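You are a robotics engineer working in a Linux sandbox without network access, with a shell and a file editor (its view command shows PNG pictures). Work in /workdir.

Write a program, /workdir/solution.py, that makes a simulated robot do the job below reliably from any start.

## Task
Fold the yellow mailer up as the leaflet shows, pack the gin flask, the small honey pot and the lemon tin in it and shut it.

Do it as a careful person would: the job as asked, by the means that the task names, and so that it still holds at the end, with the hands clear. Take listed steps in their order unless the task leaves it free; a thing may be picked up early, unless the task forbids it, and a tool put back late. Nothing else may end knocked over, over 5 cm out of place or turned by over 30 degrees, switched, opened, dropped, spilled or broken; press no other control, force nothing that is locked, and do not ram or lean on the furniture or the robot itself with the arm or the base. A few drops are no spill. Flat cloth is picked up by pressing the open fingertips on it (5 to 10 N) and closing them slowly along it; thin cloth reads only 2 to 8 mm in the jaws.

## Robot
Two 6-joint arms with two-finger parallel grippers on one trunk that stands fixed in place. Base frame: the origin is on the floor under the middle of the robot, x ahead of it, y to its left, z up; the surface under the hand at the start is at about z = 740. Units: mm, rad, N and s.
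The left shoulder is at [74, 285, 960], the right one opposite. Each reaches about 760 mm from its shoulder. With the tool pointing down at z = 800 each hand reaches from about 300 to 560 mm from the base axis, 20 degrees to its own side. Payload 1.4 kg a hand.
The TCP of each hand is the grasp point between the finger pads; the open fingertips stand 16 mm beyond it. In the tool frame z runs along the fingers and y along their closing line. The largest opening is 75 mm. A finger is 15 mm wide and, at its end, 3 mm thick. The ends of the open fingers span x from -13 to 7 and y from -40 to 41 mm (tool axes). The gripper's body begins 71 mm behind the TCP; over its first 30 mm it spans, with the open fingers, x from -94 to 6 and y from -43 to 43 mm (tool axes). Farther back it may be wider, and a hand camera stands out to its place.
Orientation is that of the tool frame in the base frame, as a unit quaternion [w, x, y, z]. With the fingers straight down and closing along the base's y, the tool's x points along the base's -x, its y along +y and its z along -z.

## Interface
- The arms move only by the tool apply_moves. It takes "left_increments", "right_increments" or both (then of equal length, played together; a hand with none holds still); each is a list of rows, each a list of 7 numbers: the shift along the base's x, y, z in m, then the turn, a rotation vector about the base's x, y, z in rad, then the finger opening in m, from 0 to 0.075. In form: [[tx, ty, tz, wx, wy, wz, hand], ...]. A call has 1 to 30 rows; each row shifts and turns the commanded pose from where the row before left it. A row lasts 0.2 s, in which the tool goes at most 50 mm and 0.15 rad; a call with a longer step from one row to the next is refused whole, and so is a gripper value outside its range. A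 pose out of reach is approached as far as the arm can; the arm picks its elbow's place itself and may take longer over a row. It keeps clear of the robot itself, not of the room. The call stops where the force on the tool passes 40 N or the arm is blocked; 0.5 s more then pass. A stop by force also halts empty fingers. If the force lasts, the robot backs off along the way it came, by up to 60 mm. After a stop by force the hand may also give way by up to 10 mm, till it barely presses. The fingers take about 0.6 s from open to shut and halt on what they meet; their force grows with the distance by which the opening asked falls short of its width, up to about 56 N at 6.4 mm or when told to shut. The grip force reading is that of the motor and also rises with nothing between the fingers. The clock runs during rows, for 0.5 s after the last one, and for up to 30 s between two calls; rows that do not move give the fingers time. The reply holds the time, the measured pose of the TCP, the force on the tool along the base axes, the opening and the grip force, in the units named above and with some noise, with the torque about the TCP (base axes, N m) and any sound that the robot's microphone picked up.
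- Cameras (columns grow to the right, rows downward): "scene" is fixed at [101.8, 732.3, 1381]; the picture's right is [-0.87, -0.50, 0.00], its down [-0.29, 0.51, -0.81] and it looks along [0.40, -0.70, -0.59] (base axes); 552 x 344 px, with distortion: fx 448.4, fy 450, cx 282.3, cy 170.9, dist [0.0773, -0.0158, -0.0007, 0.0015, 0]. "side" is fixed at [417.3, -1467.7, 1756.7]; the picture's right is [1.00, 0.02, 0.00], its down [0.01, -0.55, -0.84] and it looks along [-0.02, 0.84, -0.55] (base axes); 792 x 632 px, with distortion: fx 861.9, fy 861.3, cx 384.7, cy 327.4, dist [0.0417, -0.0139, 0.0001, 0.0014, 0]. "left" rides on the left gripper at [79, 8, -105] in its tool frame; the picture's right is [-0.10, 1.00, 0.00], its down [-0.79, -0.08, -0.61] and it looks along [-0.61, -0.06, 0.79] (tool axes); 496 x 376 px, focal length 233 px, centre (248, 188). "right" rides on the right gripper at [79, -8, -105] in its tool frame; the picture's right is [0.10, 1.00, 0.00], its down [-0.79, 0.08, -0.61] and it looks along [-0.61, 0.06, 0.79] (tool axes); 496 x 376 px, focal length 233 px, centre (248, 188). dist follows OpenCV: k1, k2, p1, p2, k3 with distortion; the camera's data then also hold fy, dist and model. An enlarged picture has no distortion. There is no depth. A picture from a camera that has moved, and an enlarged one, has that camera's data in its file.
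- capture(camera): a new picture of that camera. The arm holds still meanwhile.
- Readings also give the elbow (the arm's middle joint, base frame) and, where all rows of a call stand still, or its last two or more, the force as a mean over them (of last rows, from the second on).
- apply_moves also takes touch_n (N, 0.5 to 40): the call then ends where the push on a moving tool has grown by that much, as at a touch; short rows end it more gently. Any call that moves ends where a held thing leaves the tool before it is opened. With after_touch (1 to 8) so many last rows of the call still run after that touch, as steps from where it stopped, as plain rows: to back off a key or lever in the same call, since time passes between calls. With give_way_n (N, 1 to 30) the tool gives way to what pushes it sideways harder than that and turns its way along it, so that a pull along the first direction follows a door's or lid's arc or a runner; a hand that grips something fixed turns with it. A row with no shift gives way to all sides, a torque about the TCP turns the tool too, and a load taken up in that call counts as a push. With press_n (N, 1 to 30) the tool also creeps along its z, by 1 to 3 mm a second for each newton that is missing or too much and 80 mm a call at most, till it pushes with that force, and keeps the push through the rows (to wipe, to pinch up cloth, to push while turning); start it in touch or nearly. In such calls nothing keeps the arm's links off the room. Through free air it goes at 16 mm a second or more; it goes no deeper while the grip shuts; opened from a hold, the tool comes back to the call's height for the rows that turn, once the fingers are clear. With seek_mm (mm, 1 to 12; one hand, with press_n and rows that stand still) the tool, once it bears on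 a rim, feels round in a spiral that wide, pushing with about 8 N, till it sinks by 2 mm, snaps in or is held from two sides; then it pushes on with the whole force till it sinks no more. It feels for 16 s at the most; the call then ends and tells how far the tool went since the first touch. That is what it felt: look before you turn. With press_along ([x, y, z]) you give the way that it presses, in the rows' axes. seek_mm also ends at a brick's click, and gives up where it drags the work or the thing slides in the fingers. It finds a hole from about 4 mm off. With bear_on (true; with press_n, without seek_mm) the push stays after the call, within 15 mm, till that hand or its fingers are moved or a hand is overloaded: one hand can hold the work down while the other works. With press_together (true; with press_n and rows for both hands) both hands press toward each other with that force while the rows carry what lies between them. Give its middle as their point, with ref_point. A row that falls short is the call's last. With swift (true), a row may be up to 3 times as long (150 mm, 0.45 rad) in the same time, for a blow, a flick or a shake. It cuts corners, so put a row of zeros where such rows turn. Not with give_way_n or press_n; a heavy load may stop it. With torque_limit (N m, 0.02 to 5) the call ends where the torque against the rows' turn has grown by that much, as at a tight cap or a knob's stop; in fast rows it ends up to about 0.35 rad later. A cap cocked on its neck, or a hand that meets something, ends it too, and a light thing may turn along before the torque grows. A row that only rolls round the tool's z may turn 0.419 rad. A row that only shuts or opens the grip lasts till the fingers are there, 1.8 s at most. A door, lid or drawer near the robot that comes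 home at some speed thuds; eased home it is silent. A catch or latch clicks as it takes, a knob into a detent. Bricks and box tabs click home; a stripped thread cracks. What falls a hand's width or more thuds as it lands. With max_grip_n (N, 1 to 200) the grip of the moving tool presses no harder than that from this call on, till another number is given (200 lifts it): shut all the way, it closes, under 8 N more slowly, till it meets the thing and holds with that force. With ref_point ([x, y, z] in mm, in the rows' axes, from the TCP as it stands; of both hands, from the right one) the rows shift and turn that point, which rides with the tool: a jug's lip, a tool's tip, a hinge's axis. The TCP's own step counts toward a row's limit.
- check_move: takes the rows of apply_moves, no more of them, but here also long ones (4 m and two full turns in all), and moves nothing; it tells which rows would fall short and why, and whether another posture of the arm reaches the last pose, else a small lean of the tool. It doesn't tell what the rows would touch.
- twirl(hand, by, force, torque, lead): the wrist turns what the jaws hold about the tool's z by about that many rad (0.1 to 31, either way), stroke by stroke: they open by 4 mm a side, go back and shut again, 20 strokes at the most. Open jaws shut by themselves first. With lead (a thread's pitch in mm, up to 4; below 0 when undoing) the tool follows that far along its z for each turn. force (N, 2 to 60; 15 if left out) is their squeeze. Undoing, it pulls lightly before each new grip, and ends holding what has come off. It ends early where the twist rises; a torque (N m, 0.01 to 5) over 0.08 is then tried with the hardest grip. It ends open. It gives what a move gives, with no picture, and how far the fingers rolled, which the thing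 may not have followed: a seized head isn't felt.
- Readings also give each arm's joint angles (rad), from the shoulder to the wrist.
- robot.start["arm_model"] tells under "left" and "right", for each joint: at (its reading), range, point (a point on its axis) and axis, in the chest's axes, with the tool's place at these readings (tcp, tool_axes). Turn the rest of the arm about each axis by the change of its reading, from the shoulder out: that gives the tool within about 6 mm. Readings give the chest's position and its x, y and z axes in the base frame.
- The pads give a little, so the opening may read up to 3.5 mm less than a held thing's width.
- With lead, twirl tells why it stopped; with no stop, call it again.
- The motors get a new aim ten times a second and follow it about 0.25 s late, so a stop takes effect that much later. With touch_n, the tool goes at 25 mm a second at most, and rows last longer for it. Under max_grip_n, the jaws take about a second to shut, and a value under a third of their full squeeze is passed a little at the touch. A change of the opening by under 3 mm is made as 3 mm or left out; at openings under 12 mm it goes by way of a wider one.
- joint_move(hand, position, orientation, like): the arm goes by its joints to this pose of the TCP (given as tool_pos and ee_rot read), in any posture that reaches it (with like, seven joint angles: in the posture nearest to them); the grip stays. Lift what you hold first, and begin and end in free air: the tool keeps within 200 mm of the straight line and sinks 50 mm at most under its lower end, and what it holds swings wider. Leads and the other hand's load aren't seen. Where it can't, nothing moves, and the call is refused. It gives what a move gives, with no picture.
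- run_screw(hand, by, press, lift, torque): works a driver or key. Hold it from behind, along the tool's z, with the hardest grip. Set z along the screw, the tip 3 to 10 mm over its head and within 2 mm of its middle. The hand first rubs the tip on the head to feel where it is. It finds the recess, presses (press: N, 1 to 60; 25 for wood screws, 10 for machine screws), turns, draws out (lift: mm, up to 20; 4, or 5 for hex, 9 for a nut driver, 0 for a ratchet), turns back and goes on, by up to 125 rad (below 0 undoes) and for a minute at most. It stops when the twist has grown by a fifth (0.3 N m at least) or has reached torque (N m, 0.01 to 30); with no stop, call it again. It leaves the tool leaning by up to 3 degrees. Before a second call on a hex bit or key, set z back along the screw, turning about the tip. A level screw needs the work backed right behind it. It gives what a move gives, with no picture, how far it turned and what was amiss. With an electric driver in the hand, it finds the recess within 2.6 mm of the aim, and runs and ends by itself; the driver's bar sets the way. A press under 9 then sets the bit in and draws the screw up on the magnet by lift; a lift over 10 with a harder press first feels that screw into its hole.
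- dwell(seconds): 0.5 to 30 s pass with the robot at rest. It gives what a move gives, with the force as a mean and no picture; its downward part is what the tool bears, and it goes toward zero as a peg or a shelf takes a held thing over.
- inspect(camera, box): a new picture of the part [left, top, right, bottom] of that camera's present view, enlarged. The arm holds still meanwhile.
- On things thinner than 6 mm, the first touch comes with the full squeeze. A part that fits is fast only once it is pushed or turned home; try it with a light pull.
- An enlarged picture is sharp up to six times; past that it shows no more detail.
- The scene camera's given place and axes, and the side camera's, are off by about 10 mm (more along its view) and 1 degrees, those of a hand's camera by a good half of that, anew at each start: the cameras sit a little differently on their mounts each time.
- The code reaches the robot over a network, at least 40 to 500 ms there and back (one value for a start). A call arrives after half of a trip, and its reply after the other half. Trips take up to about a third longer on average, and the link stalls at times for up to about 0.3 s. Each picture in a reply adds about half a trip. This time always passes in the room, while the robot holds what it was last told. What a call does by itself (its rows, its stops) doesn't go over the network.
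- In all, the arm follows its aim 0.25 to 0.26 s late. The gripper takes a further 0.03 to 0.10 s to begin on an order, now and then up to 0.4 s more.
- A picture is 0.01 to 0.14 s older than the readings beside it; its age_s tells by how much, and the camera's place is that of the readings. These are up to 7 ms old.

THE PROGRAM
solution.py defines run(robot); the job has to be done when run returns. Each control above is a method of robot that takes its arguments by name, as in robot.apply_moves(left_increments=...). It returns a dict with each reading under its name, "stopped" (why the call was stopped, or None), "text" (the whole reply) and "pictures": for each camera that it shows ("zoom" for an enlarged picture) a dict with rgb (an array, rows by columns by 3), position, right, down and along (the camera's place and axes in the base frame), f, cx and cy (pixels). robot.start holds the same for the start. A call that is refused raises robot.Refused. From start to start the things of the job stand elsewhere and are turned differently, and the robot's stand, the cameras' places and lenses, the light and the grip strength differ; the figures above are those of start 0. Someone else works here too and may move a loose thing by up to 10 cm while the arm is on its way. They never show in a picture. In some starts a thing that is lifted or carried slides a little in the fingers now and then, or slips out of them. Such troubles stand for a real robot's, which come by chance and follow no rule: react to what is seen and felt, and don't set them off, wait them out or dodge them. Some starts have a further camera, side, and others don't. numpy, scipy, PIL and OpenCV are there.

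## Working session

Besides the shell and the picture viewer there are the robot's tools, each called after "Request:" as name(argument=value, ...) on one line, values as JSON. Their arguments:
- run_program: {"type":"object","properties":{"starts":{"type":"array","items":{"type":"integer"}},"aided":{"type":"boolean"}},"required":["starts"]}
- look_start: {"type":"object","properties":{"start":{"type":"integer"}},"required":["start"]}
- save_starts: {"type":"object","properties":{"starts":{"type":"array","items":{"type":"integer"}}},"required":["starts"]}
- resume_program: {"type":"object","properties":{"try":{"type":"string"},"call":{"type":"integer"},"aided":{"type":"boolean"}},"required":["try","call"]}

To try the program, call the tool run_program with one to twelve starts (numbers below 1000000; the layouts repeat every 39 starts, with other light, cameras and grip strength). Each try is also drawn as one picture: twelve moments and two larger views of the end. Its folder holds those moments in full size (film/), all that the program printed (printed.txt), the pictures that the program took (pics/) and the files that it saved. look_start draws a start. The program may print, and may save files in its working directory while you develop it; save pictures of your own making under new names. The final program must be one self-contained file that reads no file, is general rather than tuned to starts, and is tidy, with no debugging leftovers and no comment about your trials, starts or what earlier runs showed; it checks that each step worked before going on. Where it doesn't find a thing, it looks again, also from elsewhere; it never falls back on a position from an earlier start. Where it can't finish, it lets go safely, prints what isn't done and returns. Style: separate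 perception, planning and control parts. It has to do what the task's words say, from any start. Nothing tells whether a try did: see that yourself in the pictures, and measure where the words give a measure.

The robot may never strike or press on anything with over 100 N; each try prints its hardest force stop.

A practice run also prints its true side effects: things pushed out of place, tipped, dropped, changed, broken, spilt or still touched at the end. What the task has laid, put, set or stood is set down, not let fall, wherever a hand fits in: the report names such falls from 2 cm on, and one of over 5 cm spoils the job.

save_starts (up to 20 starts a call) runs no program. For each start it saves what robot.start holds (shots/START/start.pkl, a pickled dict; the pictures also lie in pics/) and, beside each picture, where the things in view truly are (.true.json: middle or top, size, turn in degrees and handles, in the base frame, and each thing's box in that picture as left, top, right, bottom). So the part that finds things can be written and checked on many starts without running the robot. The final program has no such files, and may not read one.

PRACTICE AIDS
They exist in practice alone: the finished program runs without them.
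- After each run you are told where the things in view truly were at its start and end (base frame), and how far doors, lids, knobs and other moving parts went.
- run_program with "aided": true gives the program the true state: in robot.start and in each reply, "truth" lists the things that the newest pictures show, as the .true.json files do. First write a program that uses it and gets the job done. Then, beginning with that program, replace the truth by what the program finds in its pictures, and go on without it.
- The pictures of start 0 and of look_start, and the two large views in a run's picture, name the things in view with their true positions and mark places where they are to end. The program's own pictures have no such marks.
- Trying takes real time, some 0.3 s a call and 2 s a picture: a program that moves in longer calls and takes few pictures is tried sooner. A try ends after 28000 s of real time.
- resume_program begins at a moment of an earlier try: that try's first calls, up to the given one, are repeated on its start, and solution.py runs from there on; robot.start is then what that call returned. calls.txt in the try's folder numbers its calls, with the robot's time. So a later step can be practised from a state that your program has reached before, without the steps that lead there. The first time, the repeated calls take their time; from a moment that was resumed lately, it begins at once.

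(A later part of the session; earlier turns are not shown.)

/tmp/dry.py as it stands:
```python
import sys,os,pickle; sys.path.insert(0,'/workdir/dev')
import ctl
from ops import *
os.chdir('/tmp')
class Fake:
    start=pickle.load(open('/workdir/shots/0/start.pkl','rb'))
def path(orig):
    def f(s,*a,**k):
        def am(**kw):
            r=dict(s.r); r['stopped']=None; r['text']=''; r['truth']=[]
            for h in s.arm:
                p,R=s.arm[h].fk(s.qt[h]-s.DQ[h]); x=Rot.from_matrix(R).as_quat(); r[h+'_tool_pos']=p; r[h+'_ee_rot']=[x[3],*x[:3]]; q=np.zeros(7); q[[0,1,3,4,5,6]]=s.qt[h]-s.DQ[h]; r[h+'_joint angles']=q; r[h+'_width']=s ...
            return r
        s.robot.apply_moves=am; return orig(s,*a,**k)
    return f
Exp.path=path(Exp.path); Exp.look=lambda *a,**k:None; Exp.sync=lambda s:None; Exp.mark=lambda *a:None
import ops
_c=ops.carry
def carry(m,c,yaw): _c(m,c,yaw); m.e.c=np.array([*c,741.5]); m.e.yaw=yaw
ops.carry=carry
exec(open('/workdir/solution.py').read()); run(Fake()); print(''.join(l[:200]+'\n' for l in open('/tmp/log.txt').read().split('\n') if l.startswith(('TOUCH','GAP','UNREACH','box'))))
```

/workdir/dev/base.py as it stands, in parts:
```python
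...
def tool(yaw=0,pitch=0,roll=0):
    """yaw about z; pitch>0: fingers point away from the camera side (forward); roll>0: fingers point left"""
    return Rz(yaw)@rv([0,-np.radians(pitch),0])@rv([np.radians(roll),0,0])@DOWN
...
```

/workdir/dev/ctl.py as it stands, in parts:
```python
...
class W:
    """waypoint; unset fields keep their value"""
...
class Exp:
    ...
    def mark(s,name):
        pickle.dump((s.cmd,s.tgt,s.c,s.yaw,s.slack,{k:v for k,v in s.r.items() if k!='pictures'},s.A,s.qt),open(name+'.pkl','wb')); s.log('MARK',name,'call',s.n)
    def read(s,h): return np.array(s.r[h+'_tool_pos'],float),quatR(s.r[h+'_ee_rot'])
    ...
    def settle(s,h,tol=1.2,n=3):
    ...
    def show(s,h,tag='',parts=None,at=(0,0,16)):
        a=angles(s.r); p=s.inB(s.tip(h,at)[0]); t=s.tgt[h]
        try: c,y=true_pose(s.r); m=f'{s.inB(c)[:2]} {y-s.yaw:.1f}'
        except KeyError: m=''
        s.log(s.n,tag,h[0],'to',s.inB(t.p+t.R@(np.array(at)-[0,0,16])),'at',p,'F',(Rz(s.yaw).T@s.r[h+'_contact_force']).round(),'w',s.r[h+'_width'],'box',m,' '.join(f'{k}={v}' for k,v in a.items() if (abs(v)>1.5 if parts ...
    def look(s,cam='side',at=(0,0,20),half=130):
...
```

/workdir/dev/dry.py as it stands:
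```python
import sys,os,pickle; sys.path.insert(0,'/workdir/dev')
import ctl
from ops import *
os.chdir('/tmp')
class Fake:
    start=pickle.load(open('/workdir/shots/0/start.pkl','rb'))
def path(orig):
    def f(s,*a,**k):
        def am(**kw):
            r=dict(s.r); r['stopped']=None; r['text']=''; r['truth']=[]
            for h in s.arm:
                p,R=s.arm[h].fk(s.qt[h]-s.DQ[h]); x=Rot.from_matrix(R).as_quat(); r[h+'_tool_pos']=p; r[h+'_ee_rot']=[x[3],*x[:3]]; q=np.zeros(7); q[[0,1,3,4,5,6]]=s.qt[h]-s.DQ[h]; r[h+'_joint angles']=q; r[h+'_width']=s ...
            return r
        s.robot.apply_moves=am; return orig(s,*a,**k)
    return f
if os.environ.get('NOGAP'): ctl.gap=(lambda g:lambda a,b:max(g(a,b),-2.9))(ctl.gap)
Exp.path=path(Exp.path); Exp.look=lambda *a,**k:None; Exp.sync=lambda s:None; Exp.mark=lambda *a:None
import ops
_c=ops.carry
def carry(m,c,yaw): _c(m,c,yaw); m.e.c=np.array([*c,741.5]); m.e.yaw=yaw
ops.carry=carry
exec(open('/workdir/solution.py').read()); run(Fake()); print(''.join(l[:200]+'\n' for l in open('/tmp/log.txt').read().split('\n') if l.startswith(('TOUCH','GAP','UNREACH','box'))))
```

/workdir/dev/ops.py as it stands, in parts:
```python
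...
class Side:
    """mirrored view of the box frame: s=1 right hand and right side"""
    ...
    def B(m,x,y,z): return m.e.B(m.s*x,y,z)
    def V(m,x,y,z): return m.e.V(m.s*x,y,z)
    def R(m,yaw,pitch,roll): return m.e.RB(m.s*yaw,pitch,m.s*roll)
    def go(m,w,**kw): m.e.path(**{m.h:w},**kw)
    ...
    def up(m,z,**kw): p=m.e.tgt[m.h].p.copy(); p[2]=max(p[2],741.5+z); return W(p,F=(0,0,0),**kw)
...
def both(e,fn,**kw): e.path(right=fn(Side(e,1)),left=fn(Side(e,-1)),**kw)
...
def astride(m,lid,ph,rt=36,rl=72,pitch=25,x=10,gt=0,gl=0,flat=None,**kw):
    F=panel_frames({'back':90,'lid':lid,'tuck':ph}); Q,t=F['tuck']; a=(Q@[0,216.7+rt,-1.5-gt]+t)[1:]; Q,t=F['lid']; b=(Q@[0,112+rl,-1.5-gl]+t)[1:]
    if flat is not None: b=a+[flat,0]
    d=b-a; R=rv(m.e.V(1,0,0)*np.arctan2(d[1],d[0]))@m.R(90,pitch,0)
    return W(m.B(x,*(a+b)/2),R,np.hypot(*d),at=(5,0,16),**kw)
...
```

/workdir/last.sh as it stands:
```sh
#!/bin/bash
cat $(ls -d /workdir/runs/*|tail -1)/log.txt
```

```bash
cd /workdir; ./last.sh | cut -c1-175 | grep -v settle
```

```text
6 pinch l to [-100.    54.7  122. ] at [-100.8   52.2  118.5] F [-1. -2.  2.] w 2.1 box [-0.  1.] 0.2 wingL=12.3 lid=-0.5
12 pinch r to [100.   54.6 122. ] at [ 99.9  52.3 117.1] F [ 2. -1.  3.] w 2.1 box [-0.  1.] 0.2 wingR=11.2 lid=-0.6 [l wingL/f-1:3,28=-2]
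13 55 r to [ 92.3  39.3 122. ] at [ 95.3  37.5 118.8] F [-0.  5. -1.] w 2.1 box [ 1. -1.] -0.8 wingR=53.5 wingL=55.7 lid=-0.6
14 88 r to [ 82.6  36.  122. ] at [ 84.2  36.3 119.2] F [ 5. -3.  2.] w 2.1 box [-1.  2.] -0.8 wingR=86.2 wingL=89.0 lid=0.0 tuck=-0.0
18 free r to [116.    9.7 143.1] at [113.9  11.1 147.3] F [-3.  4. -2.] w 26.0 box [0. 0.] -0.5 wingL=57.3 wingR=42.6 lid=-0.7 tuck=-0.0
23 90 r to [ 83.5  44.  122. ] at [ 81.4  42.4 125.2] F [ 2.  5. -1.] w 49.0 box [ 0.1 -2. ] -1.1 wingL=58.0 wingR=95.2 lid=-0.9 tuck=-0.0
24 135 r to [ 59.   46.3 122. ] at [ 54.9  43.  127.7] F [ 3. -6.  1.] w 39.1 box [ 0.1 -2. ] -0.6 wingR=134.9 wingL=58.0 lid=-0.9 tuck=-0.0
25 165 r to [ 54.   49.9 122. ] at [ 52.6  47.5 127.4] F [ 1. -7.  1.] w 17.9 box [ 0.1 -2. ] -0.6 wingR=155.8 wingL=58.0 lid=-0.9 tuck=-0.0
26 shut r to [ 54.   50.8 122. ] at [ 53.8  49.3 127.5] F [ 3. -6.  1.] w 5.8 box [-0.9 -3. ] -2.2 wingL=59.0 wingR=172.0 lid=-1.0 tuck=-0.0
29 free l to [-114.3    4.8  143.1] at [-113.2    6.1  143.2] F [ 3.  4. -1.] w 26.0 box [-0.9 -3. ] -2.3 wingR=172.0 wingL=44.2 lid=-0.8 tuck=-0.0
34 90 l to [-83.5  44.  122. ] at [-81.9  42.8 122.4] F [-2.  4. -1.] w 46.7 box [0. 0.] 0.0 wingR=172.0 wingL=91.7 lid=-0.6 tuck=-0.0
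35 135 l to [-59.   46.3 122. ] at [-53.5  40.9 123.5] F [-2. -2.  2.] w 38.9 box [0. 0.] 0.0 wingL=130.9 wingR=172.0 lid=-0.6 tuck=-0.0
36 165 l to [-54.   49.9 122. ] at [-53.5  47.2 122.8] F [-2. -7.  1.] w 18.2 box [ 0.1 -1. ] 0.7 wingL=152.7 wingR=172.0 lid=-0.4 tuck=-0.0
37 shut l to [-54.   50.8 122. ] at [-54.3  51.3 122.6] F [-0. -5.  0.] w 6.0 box [ 0.1 -1. ] 1.2 wingL=172.0 wingR=172.0 lid=-0.2 tuck=-0.0
41 trim r to [ 84.2  36.1 122. ] at [ 85.9  40.7 126.4] F [-3.  3. -0.] w 2.1 box [-0.2  3. ] -0.2 wingR=82.8 wingL=83.6 lid=-0.8 tuck=-0.0
MARK trim call 42
44 free r to [ 89.8 -10.4 145.5] at [ 88.4  -8.  148.5] F [-2.  4. -1.] w 23.9 box [0. 0.] 0.0 wingL=83.6 wingR=83.8 lid=-0.8 tuck=-0.0
48 at r to [ 38.  54. 194.] at [ 37.5  53.9 195.3] F [-5.  5.  2.] w 49.9 box [0. 0.] 0.1 wingL=83.5 tuck=-0.0 lid=-0.8 wingR=83.8
49 pinch r to [ 38.   42.3 191.7] at [ 37.9  44.9 196.6] F [-3.  4.  2.] w 2.1 box [0. 0.] -0.0 wingL=83.2 tuck=22.8 lid=-0.8 wingR=83.9
50 45 r to [ 38.   38.5 185.8] at [ 39.8  39.3 190.7] F [-4.  4.  1.] w 2.1 box [-0.1  1. ] -0.0 wingL=83.4 tuck=44.7 lid=-3.2 wingR=83.9
51 70 r to [ 38.   40.9 176.4] at [ 39.2  41.4 178.9] F [ 2. -0.  4.] w 2.1 box [-0.1  1. ] 0.2 wingL=82.9 tuck=69.7 wingR=83.9 lid=-5.0
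52 96 r to [ 38.   48.3 163.9] at [ 40.4  47.4 165.2] F [ 2. -1.  5.] w 2.1 box [1.  0.1] 0.9 wingL=82.9 tuck=95.8 wingR=83.9 lid=-9.9
56 off r to [ 53.4  -9.7 199.5] at [ 52.6  -8.  202.9] F [-4.  2. -1.] w 49.9 box [-0.2  3. ] 0.3 wingL=83.7 tuck=48.2 lid=-0.7 wingR=83.9
59 off l to [-294.5  -74.7  188.5] at [-295.4  -73.8  186.8] F [-1. -2. -1.] w 14.0 box [-0.2  3. ] 0.1 wingR=83.9 tuck=48.2 lid=-0.7 wingL=84.8
MARK tuck call 59
65 (25, 62, 2) r to [ 10.    3.4 156.3] at [  9.4  11.2 159.8] F [-2.  5.  2.] w 58.9 box [0. 0.] -0.0 tuck=66.5 lid=19.8 wingR=83.9 wingL=84.8
66 (45, 64, 2.5) r to [ 10.  -25.1 121.7] at [  8.7 -18.  129.5] F [-3.  5.  4.] w 59.1 box [0. 0.] 0.0 tuck=81.3 lid=30.3 wingR=83.8 wingL=85.4
67 (55, 66, 2.5) r to [ 10.  -33.9 100.8] at [  7.1 -26.1 108. ] F [1. 1. 5.] w 59.3 box [0. 0.] 0.0 tuck=81.7 lid=43.8 wingR=87.7 wingL=87.7
MARK astride call 68
69 (55, 86, 1.5, 4) r to [ 10.  -29.9  95.8] at [  9.6 -31.5  93.9] F [-3.  2.  2.] w 52.9 box [0. 0.] 0.0 tuck=77.5 lid=57.0 wingR=88.1 wingL=88.1
70 (55, 106, 2.5, 4) r to [ 10.  -24.5  92.5] at [ 14.5 -23.6  89.6] F [-3.  3.  1.] w 44.2 box [ 2.2 15.1] 1.1 tuck=71.0 lid=64.6 wingR=88.3 wingL=88.3
71 (55, 116, 2.5, 4) r to [ 10.  -21.5  91.6] at [ 15.4 -24.4  86.1] F [-4.  1.  0.] w 39.1 box [ 2.1 17.1] 1.9 tuck=71.2 lid=67.0 wingR=88.4 wingL=88.4
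73 62 r to [ 10.  -25.8  83.8] at [ 15.1 -27.1  79.2] F [-0. -0.  4.] w 39.1 box [ 2.1 17.1] 1.9 tuck=70.7 lid=70.5 wingR=88.4 wingL=88.4
74 69 r to [ 10.  -29.7  76.9] at [ 15.8 -29.9  72.2] F [ 4. -4.  2.] w 39.1 box [ 2.1 17.1] 1.9 tuck=61.5 lid=75.2 wingR=88.6 wingL=88.6
76 73 r to [ 10.  -40.3  81.4] at [ 14.6 -36.3  77.4] F [ 3. -4.  2.] w 52.2 box [ 2.1 17.1] 1.9 tuck=48.8 lid=76.5 wingR=88.6 wingL=88.6
77 82 r to [ 10.  -43.3  67.4] at [ 13.8 -39.3  64.1] F [-3.  7.  1.] w 52.2 box [ 2.1 17.1] 1.9 tuck=48.7 lid=84.3 wingR=88.8 wingL=88.8
78 90 r to [ 10.  -44.1  54.8] at [ 14.  -40.1  57.8] F [-1.  3.  6.] w 52.2 box [ 2.1 17.1] 1.9 tuck=39.9 lid=86.2 wingR=88.8 wingL=88.8
79 90 r to [ 10.  -44.1  54.8] at [ 14.5 -41.1  56.3] F [ 0.  0. 10.] w 52.4 box [ 2.1 17.1] 1.9 tuck=36.9 lid=86.4 wingR=88.8 wingL=88.8
80 off r to [  5.5 -44.5 120. ] at [  7.9 -42.3 122.4] F [ 0.  0. -2.] w 52.2 box [ 2.1 17.1] 1.9 tuck=41.6 lid=51.1 wingR=88.8 wingL=88.8
82 end r to [304.8 -46.4 188.5] at [303.8 -48.  186.9] F [-0. -6. -4.] w 52.2 box [ 2.1 17.1] 1.8 wingR=88.8 wingL=88.8 tuck=41.6
MARK down call 82
```

View /workdir/v/a.png

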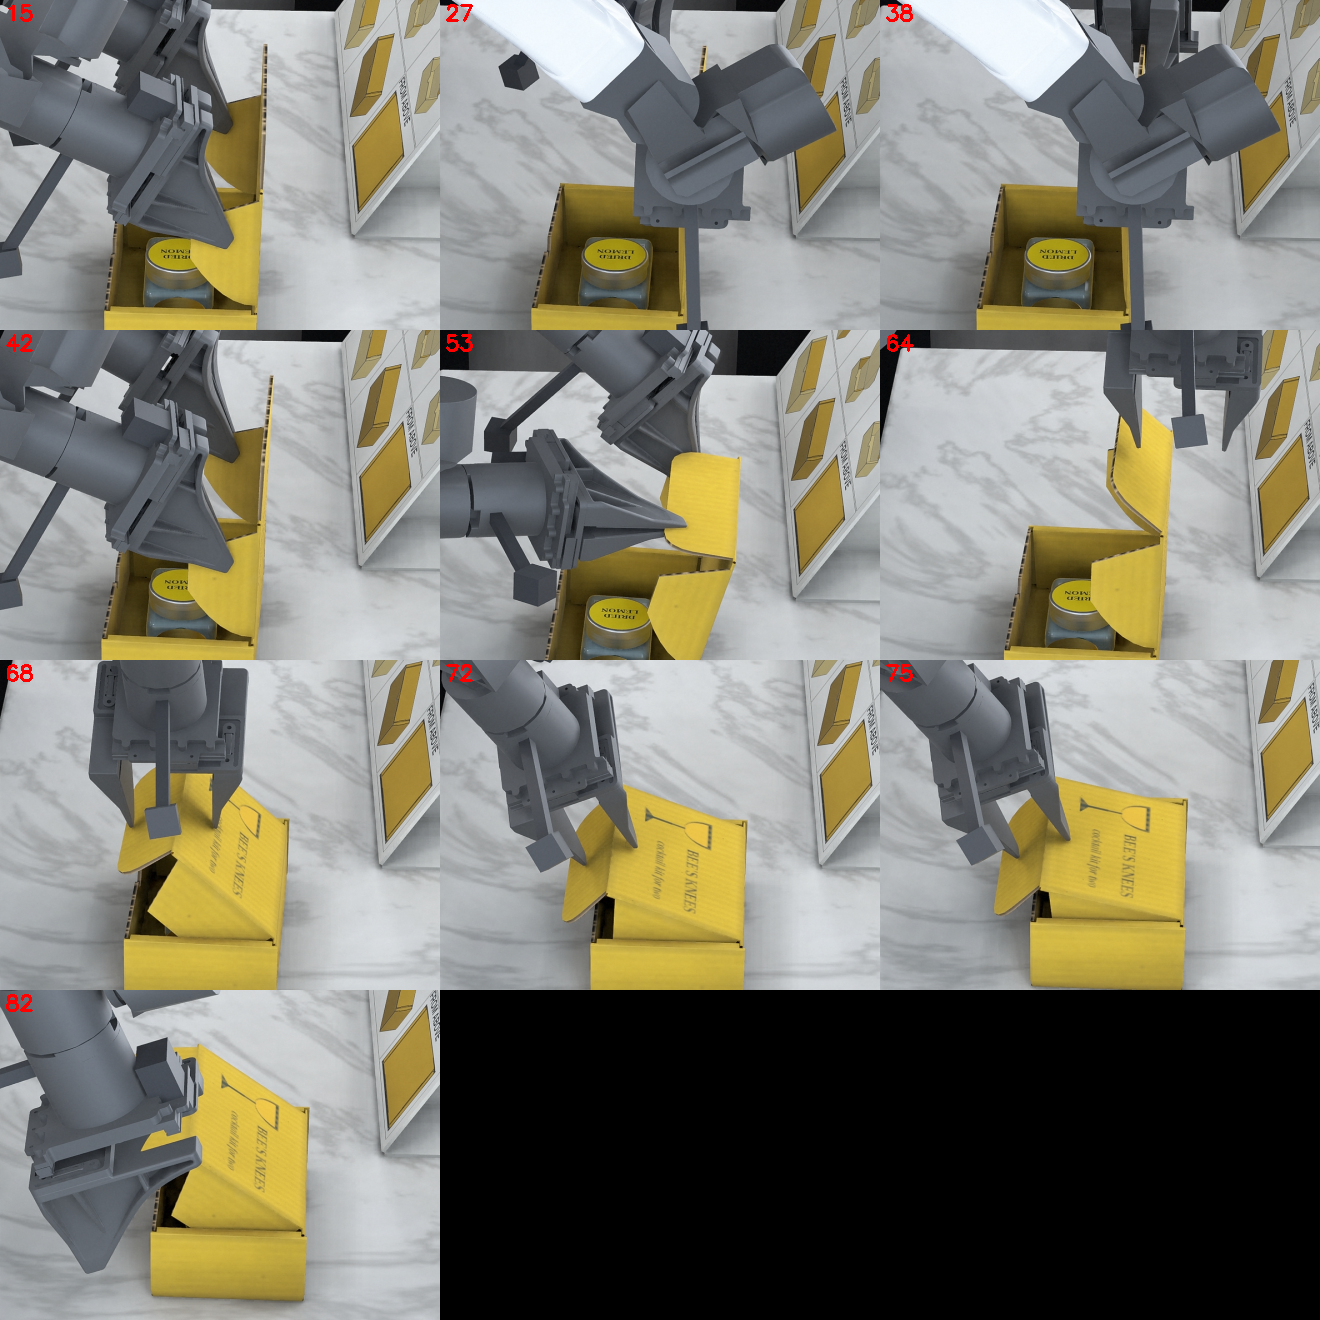

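```bash
cd /workdir
python - <<'E'
s=open('/workdir/dev/ops.py').read()
s+='''
def presstop(m,F=18,pitch=58):
    e=m.e; R=m.R(90,pitch,0); a=(5,0,16)
    m.go([W(m.B(150,0,110),R,60),W(m.B(91,0,68),at=a)],free=True); e.settle(m.h); m.go([W(m.B(91,0,59.5),at=a),W(F=(0,0,-F))],step=5); e.show(m.h,'press',[],a)
def close2(m):
    e=m.e; P=['tuck','lid','wingR','wingL']; l=e.A.get('lid',0); V=lambda y,z:m.V(0,y,z); o=Side(e,-m.s)
    w=astride(m,l,48,gt=12,flat=59); m.go([W(w.p+V(-20,40),w.R,w.w,at=w.at),w],free=True); e.settle(m.h)
    m.go([astride(m,a,b,flat=59,F=V(0,-f)) for a,b,f in[(l,50,0),(l+8,58,2.5),(20,68,4),(30,80,4.5)]],step=6,hold=1); e.show(m.h,30,P,(5,0,16))
    presstop(o); e.look('side',(0,0,90),130); e.mark('astride')
    for seg in([(37,92,1,4.5,50)],[(42,103,2,4,None)],[(46,114,2.5,4,None)],[(54,116,2.5,4,None)]):
        m.go([astride(m,a,b,F=V(fy,-fz),flat=fl) for a,b,fy,fz,fl in seg],step=5,hold=1); e.show(m.h,seg[-1],P,(5,0,16))
    e.look('side',(0,0,90),130)
    for a,b,rt in((62,113,33),(69,108,27)): m.go(astride(m,a,b,rt),step=5,hold=1); e.show(m.h,a,P,(5,0,16))
    e.look('side',(0,0,70),130)
    for a,b,fz in((73,102,4),(82,96,5),(90,90,6),(90,90,12)): m.go(astride(m,a,b,8,gt=18,F=V(0,-fz)),step=5,hold=1); e.show(m.h,a,P,(5,0,16))
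    m.go([W(F=(0,0,0)),m.up(120)],hold=5); e.show(m.h,'off',P); o.go([W(F=(0,0,0)),W(o.B(150,0,110))]); both(e,lambda m:W(np.array([330,-m.s*300,930.]),tool(0,20,0))); e.look('side',(0,0,50),130); e.show(m.h,'end',P)
'''
open('/workdir/dev/ops.py','w').write(s)
E
cat > solution.py <<'E'
import sys; sys.path.insert(0,'/workdir/dev')
from ops import *
@guard
def run(robot):
    e=Exp(robot,'089_start0/tuck'); R=Side(e,1); L=Side(e,-1)
    close2(R); e.mark('down')
E
python dev/dry.py
```

```text
(no output)
```

Request:
resume_program(try="089_start0", call=357, aided=true)

```text
start 0: the program ran to its end; ended at 703 s after 23 calls; force stops 0; side effects: none; picture: runs/090_start0/film.png
truly, at the start (base frame, mm): yellow mailer middle [398.0, -63.0, 741.0], turned -98.0 degrees; gin flask middle [425.0, 259.0, 751.0], turned 180.0 degrees; yellow mailer inside top [402.0, -63.0, 743.0], turned -98.0 degrees; small honey pot middle [303.0, -439.0, 756.0], turned 156.0 degrees; lemon tin middle [421.0, -387.0, 749.0], turned 136.0 degrees; yellow mailer left front ear middle [334.0, 62.0, 741.0], turned to -0.0 degrees (shut 90.0, open 0.0); yellow mailer front wall middle [317.0, -50.0, 741.0], turned to 0.0 degrees (shut 90.0, open 0.0); yellow mailer left outer wall middle [416.0, 59.0, 741.0], turned to -0.0 degrees (shut 90.0, open 0.0); yellow mailer left wall top middle [421.0, 91.0, 741.0], turned to 0.0 degrees (shut 90.0, open 0.0); yellow mailer right inner wall middle [371.0, -247.0, 741.0], turned to 0.0 degrees (shut 90.0, open 0.0); yellow mailer right wall top middle [376.0, -216.0, 741.0], turned to 0.0 degrees (shut 90.0, open 0.0); yellow mailer right front ear middle [301.0, -163.0, 741.0], turned to -0.0 degrees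 (shut 90.0, open 0.0); yellow mailer right outer wall middle [381.0, -184.0, 741.0], turned to -0.0 degrees (shut 90.0, open 0.0); yellow mailer left inner wall middle [426.0, 122.0, 741.0], turned to 0.0 degrees (shut 90.0, open 0.0); yellow mailer left back ear middle [496.0, 38.0, 741.0], turned to 0.0 degrees (shut 90.0, open 0.0); yellow mailer right back ear middle [463.0, -187.0, 741.0], turned to 0.0 degrees (shut 90.0, open 0.0)
truly, at the end (base frame, mm): yellow mailer middle [410.0, 0.0, 741.0], turned -90.0 degrees; gin flask middle [403.0, 19.0, 754.0], turned -179.0 degrees; yellow mailer inside top [414.0, 0.0, 743.0], turned -90.0 degrees; small honey pot middle [401.0, -55.0, 759.0], turned -164.0 degrees; lemon tin middle [404.0, 12.0, 775.0], turned -179.0 degrees; yellow mailer right lid wing middle [408.0, -83.0, 815.0], turned to 88.8 degrees (shut 90.0, open 0.0); yellow mailer right wall top middle [410.0, -91.0, 799.0], turned to 91.6 degrees (shut 90.0, open 0.0); yellow mailer left lid wing middle [408.0, 82.0, 815.0], turned to 88.8 degrees (shut 90.0, open 0.0); yellow mailer left wall top middle [411.0, 90.0, 800.0], turned to 83.6 degrees (shut 90.0, open 0.0); yellow mailer right outer wall middle [410.0, -94.0, 771.0], turned to 89.5 degrees (shut 90.0, open 0.0); yellow mailer left outer wall middle [411.0, 93.0, 771.0], turned to 89.6 degrees (shut 90.0, open 0.0); yellow mailer right inner wall middle [410.0, -87.0, 771.0], turned to 87.7 degrees (shut 90.0, open 0.0); yellow mailer left inner wall middle [411.0, 86.0, 772.0], turned to 95.6 degrees (shut 90.0, open 0.0); yellow mailer left back ear middle [440.0, 90.0, 769.0], turned to 89.5 degrees (shut 90.0, open 0.0); yellow mailer tuck flap middle [355.0, 0.0, 862.0], turned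 to 40.5 degrees (shut 90.0, open 0.0); box leaflet middle [622.0, 323.0, 873.0], turned -90.0 degrees
truly, parts that move: yellow mailer left front ear turns from 90 (shut) to 0 (open) degrees: -0 at the start, -0 to 89.5 on the way, 89.5 at the end; yellow mailer front wall turns from 90 (shut) to 0 (open) degrees: 0 at the start, 0 to 90.2 on the way, 90.2 at the end; yellow mailer left outer wall turns from 90 (shut) to 0 (open) degrees: -0 at the start, -0 to 89.6 on the way, 89.6 at the end; yellow mailer left wall top turns from 90 (shut) to 0 (open) degrees: 0 at the start, 0 to 83.7 on the way, 83.6 at the end; yellow mailer right inner wall turns from 90 (shut) to 0 (open) degrees: 0 at the start, 0 to 87.7 on the way, 87.7 at the end; yellow mailer right wall top turns from 90 (shut) to 0 (open) degrees: 0 at the start, 0 to 91.7 on the way, 91.6 at the end; yellow mailer right front ear turns from 90 (shut) to 0 (open) degrees: -0 at the start, -0 to -0 on the way, -0 at the end; yellow mailer right outer wall turns from 90 (shut) to 0 (open) degrees: -0 at the start, -0 to 89.5 on the way, 89.5 at the end
```

```bash
cd /workdir; ./last.sh | cut -c1-175 | grep -v settle
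```

```text
2 30 r to [ 10.   -3.2 137.8] at [ 10.3  -3.9 134.4] F [-2.  4.  4.] w 58.9 box [0. 0.] 0.0 tuck=81.4 lid=30.2 wingR=84.0 wingL=85.4
6 press l to [-91.   -0.   59.5] at [-129.   -35.6   -0.1] F [ 1. -1.  3.] w 59.8 box [0. 0.] 0.2  [l table/f1:3,14=5]
MARK astride call 7
8 (37, 92, 1, 4.5, 50) r to [ 10.  -12.9 120.1] at [ 12.2 -18.2 114.7] F [-2.  2.  5.] w 50.1 box [0. 0.] 0.1 tuck=83.5 lid=41.1 wingR=87.4 wingL=87.4 [l table/f1:3,14=5]
9 (42, 103, 2, 4, None) r to [ 10.  -15.5 109.8] at [ 12.3 -22.7 106.4] F [-2.  1.  5.] w 43.7 box [0. 0.] 0.1 tuck=86.8 lid=48.9 wingL=87.8 wingR=87.8 [l table/f1:3,14=5]
10 (46, 114, 2.5, 4, None) r to [ 10.  -15.9 103.3] at [ 17.  -18.2  96.2] F [-3.  2.  1.] w 38.6 box [ 1.1 18.1] 3.0 tuck=72.9 lid=60.3 wingL=88.2 wingR=88.2 [l table/f1:3,14
11 (54, 116, 2.5, 4, None) r to [ 10.  -20.9  92.9] at [ 17.6 -22.8  85.8] F [-4.  2.  2.] w 38.6 box [ 1.1 18.1] 3.0 tuck=71.4 lid=67.3 wingL=88.4 wingR=88.4 [l table/f1:3,14
13 62 r to [ 10.  -25.8  83.8] at [ 17.8 -27.5  74.6] F [ 2. -2.  4.] w 38.6 box [ 1.1 18.1] 3.0 tuck=66.1 lid=73.9 wingL=88.5 wingR=88.5 [l table/f1:3,14=5]
14 69 r to [ 10.  -29.7  76.9] at [ 18.2 -28.6  69.3] F [ 3. -4.  3.] w 38.6 box [ 1.1 18.1] 3.0 tuck=60.1 lid=77.0 wingL=88.6 wingR=88.6 [l table/f1:3,14=5]
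16 73 r to [ 10.  -40.3  81.4] at [ 16.5 -34.2  74.8] F [ 4. -4.  1.] w 51.8 box [ 1.1 18.1] 3.0 tuck=48.4 lid=78.2 wingL=88.7 wingR=88.6 [l table/f1:3,14=5]
17 82 r to [ 10.  -43.3  67.4] at [ 16.3 -40.4  61.8] F [-3.  5.  2.] w 51.8 box [ 1.1 18.1] 3.0 tuck=44.4 lid=85.7 wingL=88.8 wingR=88.8 [l table/f1:3,14=5]
18 90 r to [ 10.  -44.1  54.8] at [ 16.5 -40.4  57.2] F [-1.  2.  8.] w 51.8 box [ 1.1 18.1] 3.0 tuck=35.4 lid=86.5 wingL=88.8 wingR=88.8 [l table/f1:3,14=5]
19 90 r to [ 10.  -44.1  54.8] at [ 17.3 -41.2  55.6] F [ 2. -2. 12.] w 52.0 box [ 1.1 18.1] 3.0 tuck=32.6 lid=86.7 wingL=88.8 wingR=88.8 [l table/f1:3,14=5]
20 off r to [  5.5 -44.5 120. ] at [  5.9 -42.3 119.7] F [ 1.  0. -2.] w 51.8 box [ 1.1 18.1] 3.0 tuck=40.5 lid=51.9 wingL=88.8 wingR=88.8 [l table/f1:3,14=5]
23 end r to [304.8 -46.4 188.5] at [304.3 -45.9 187.5] F [ 0. -2. -0.] w 51.8 box [ 1.1 18.1] 2.8 wingR=88.8 wingL=88.8 tuck=40.5
MARK down call 23
```

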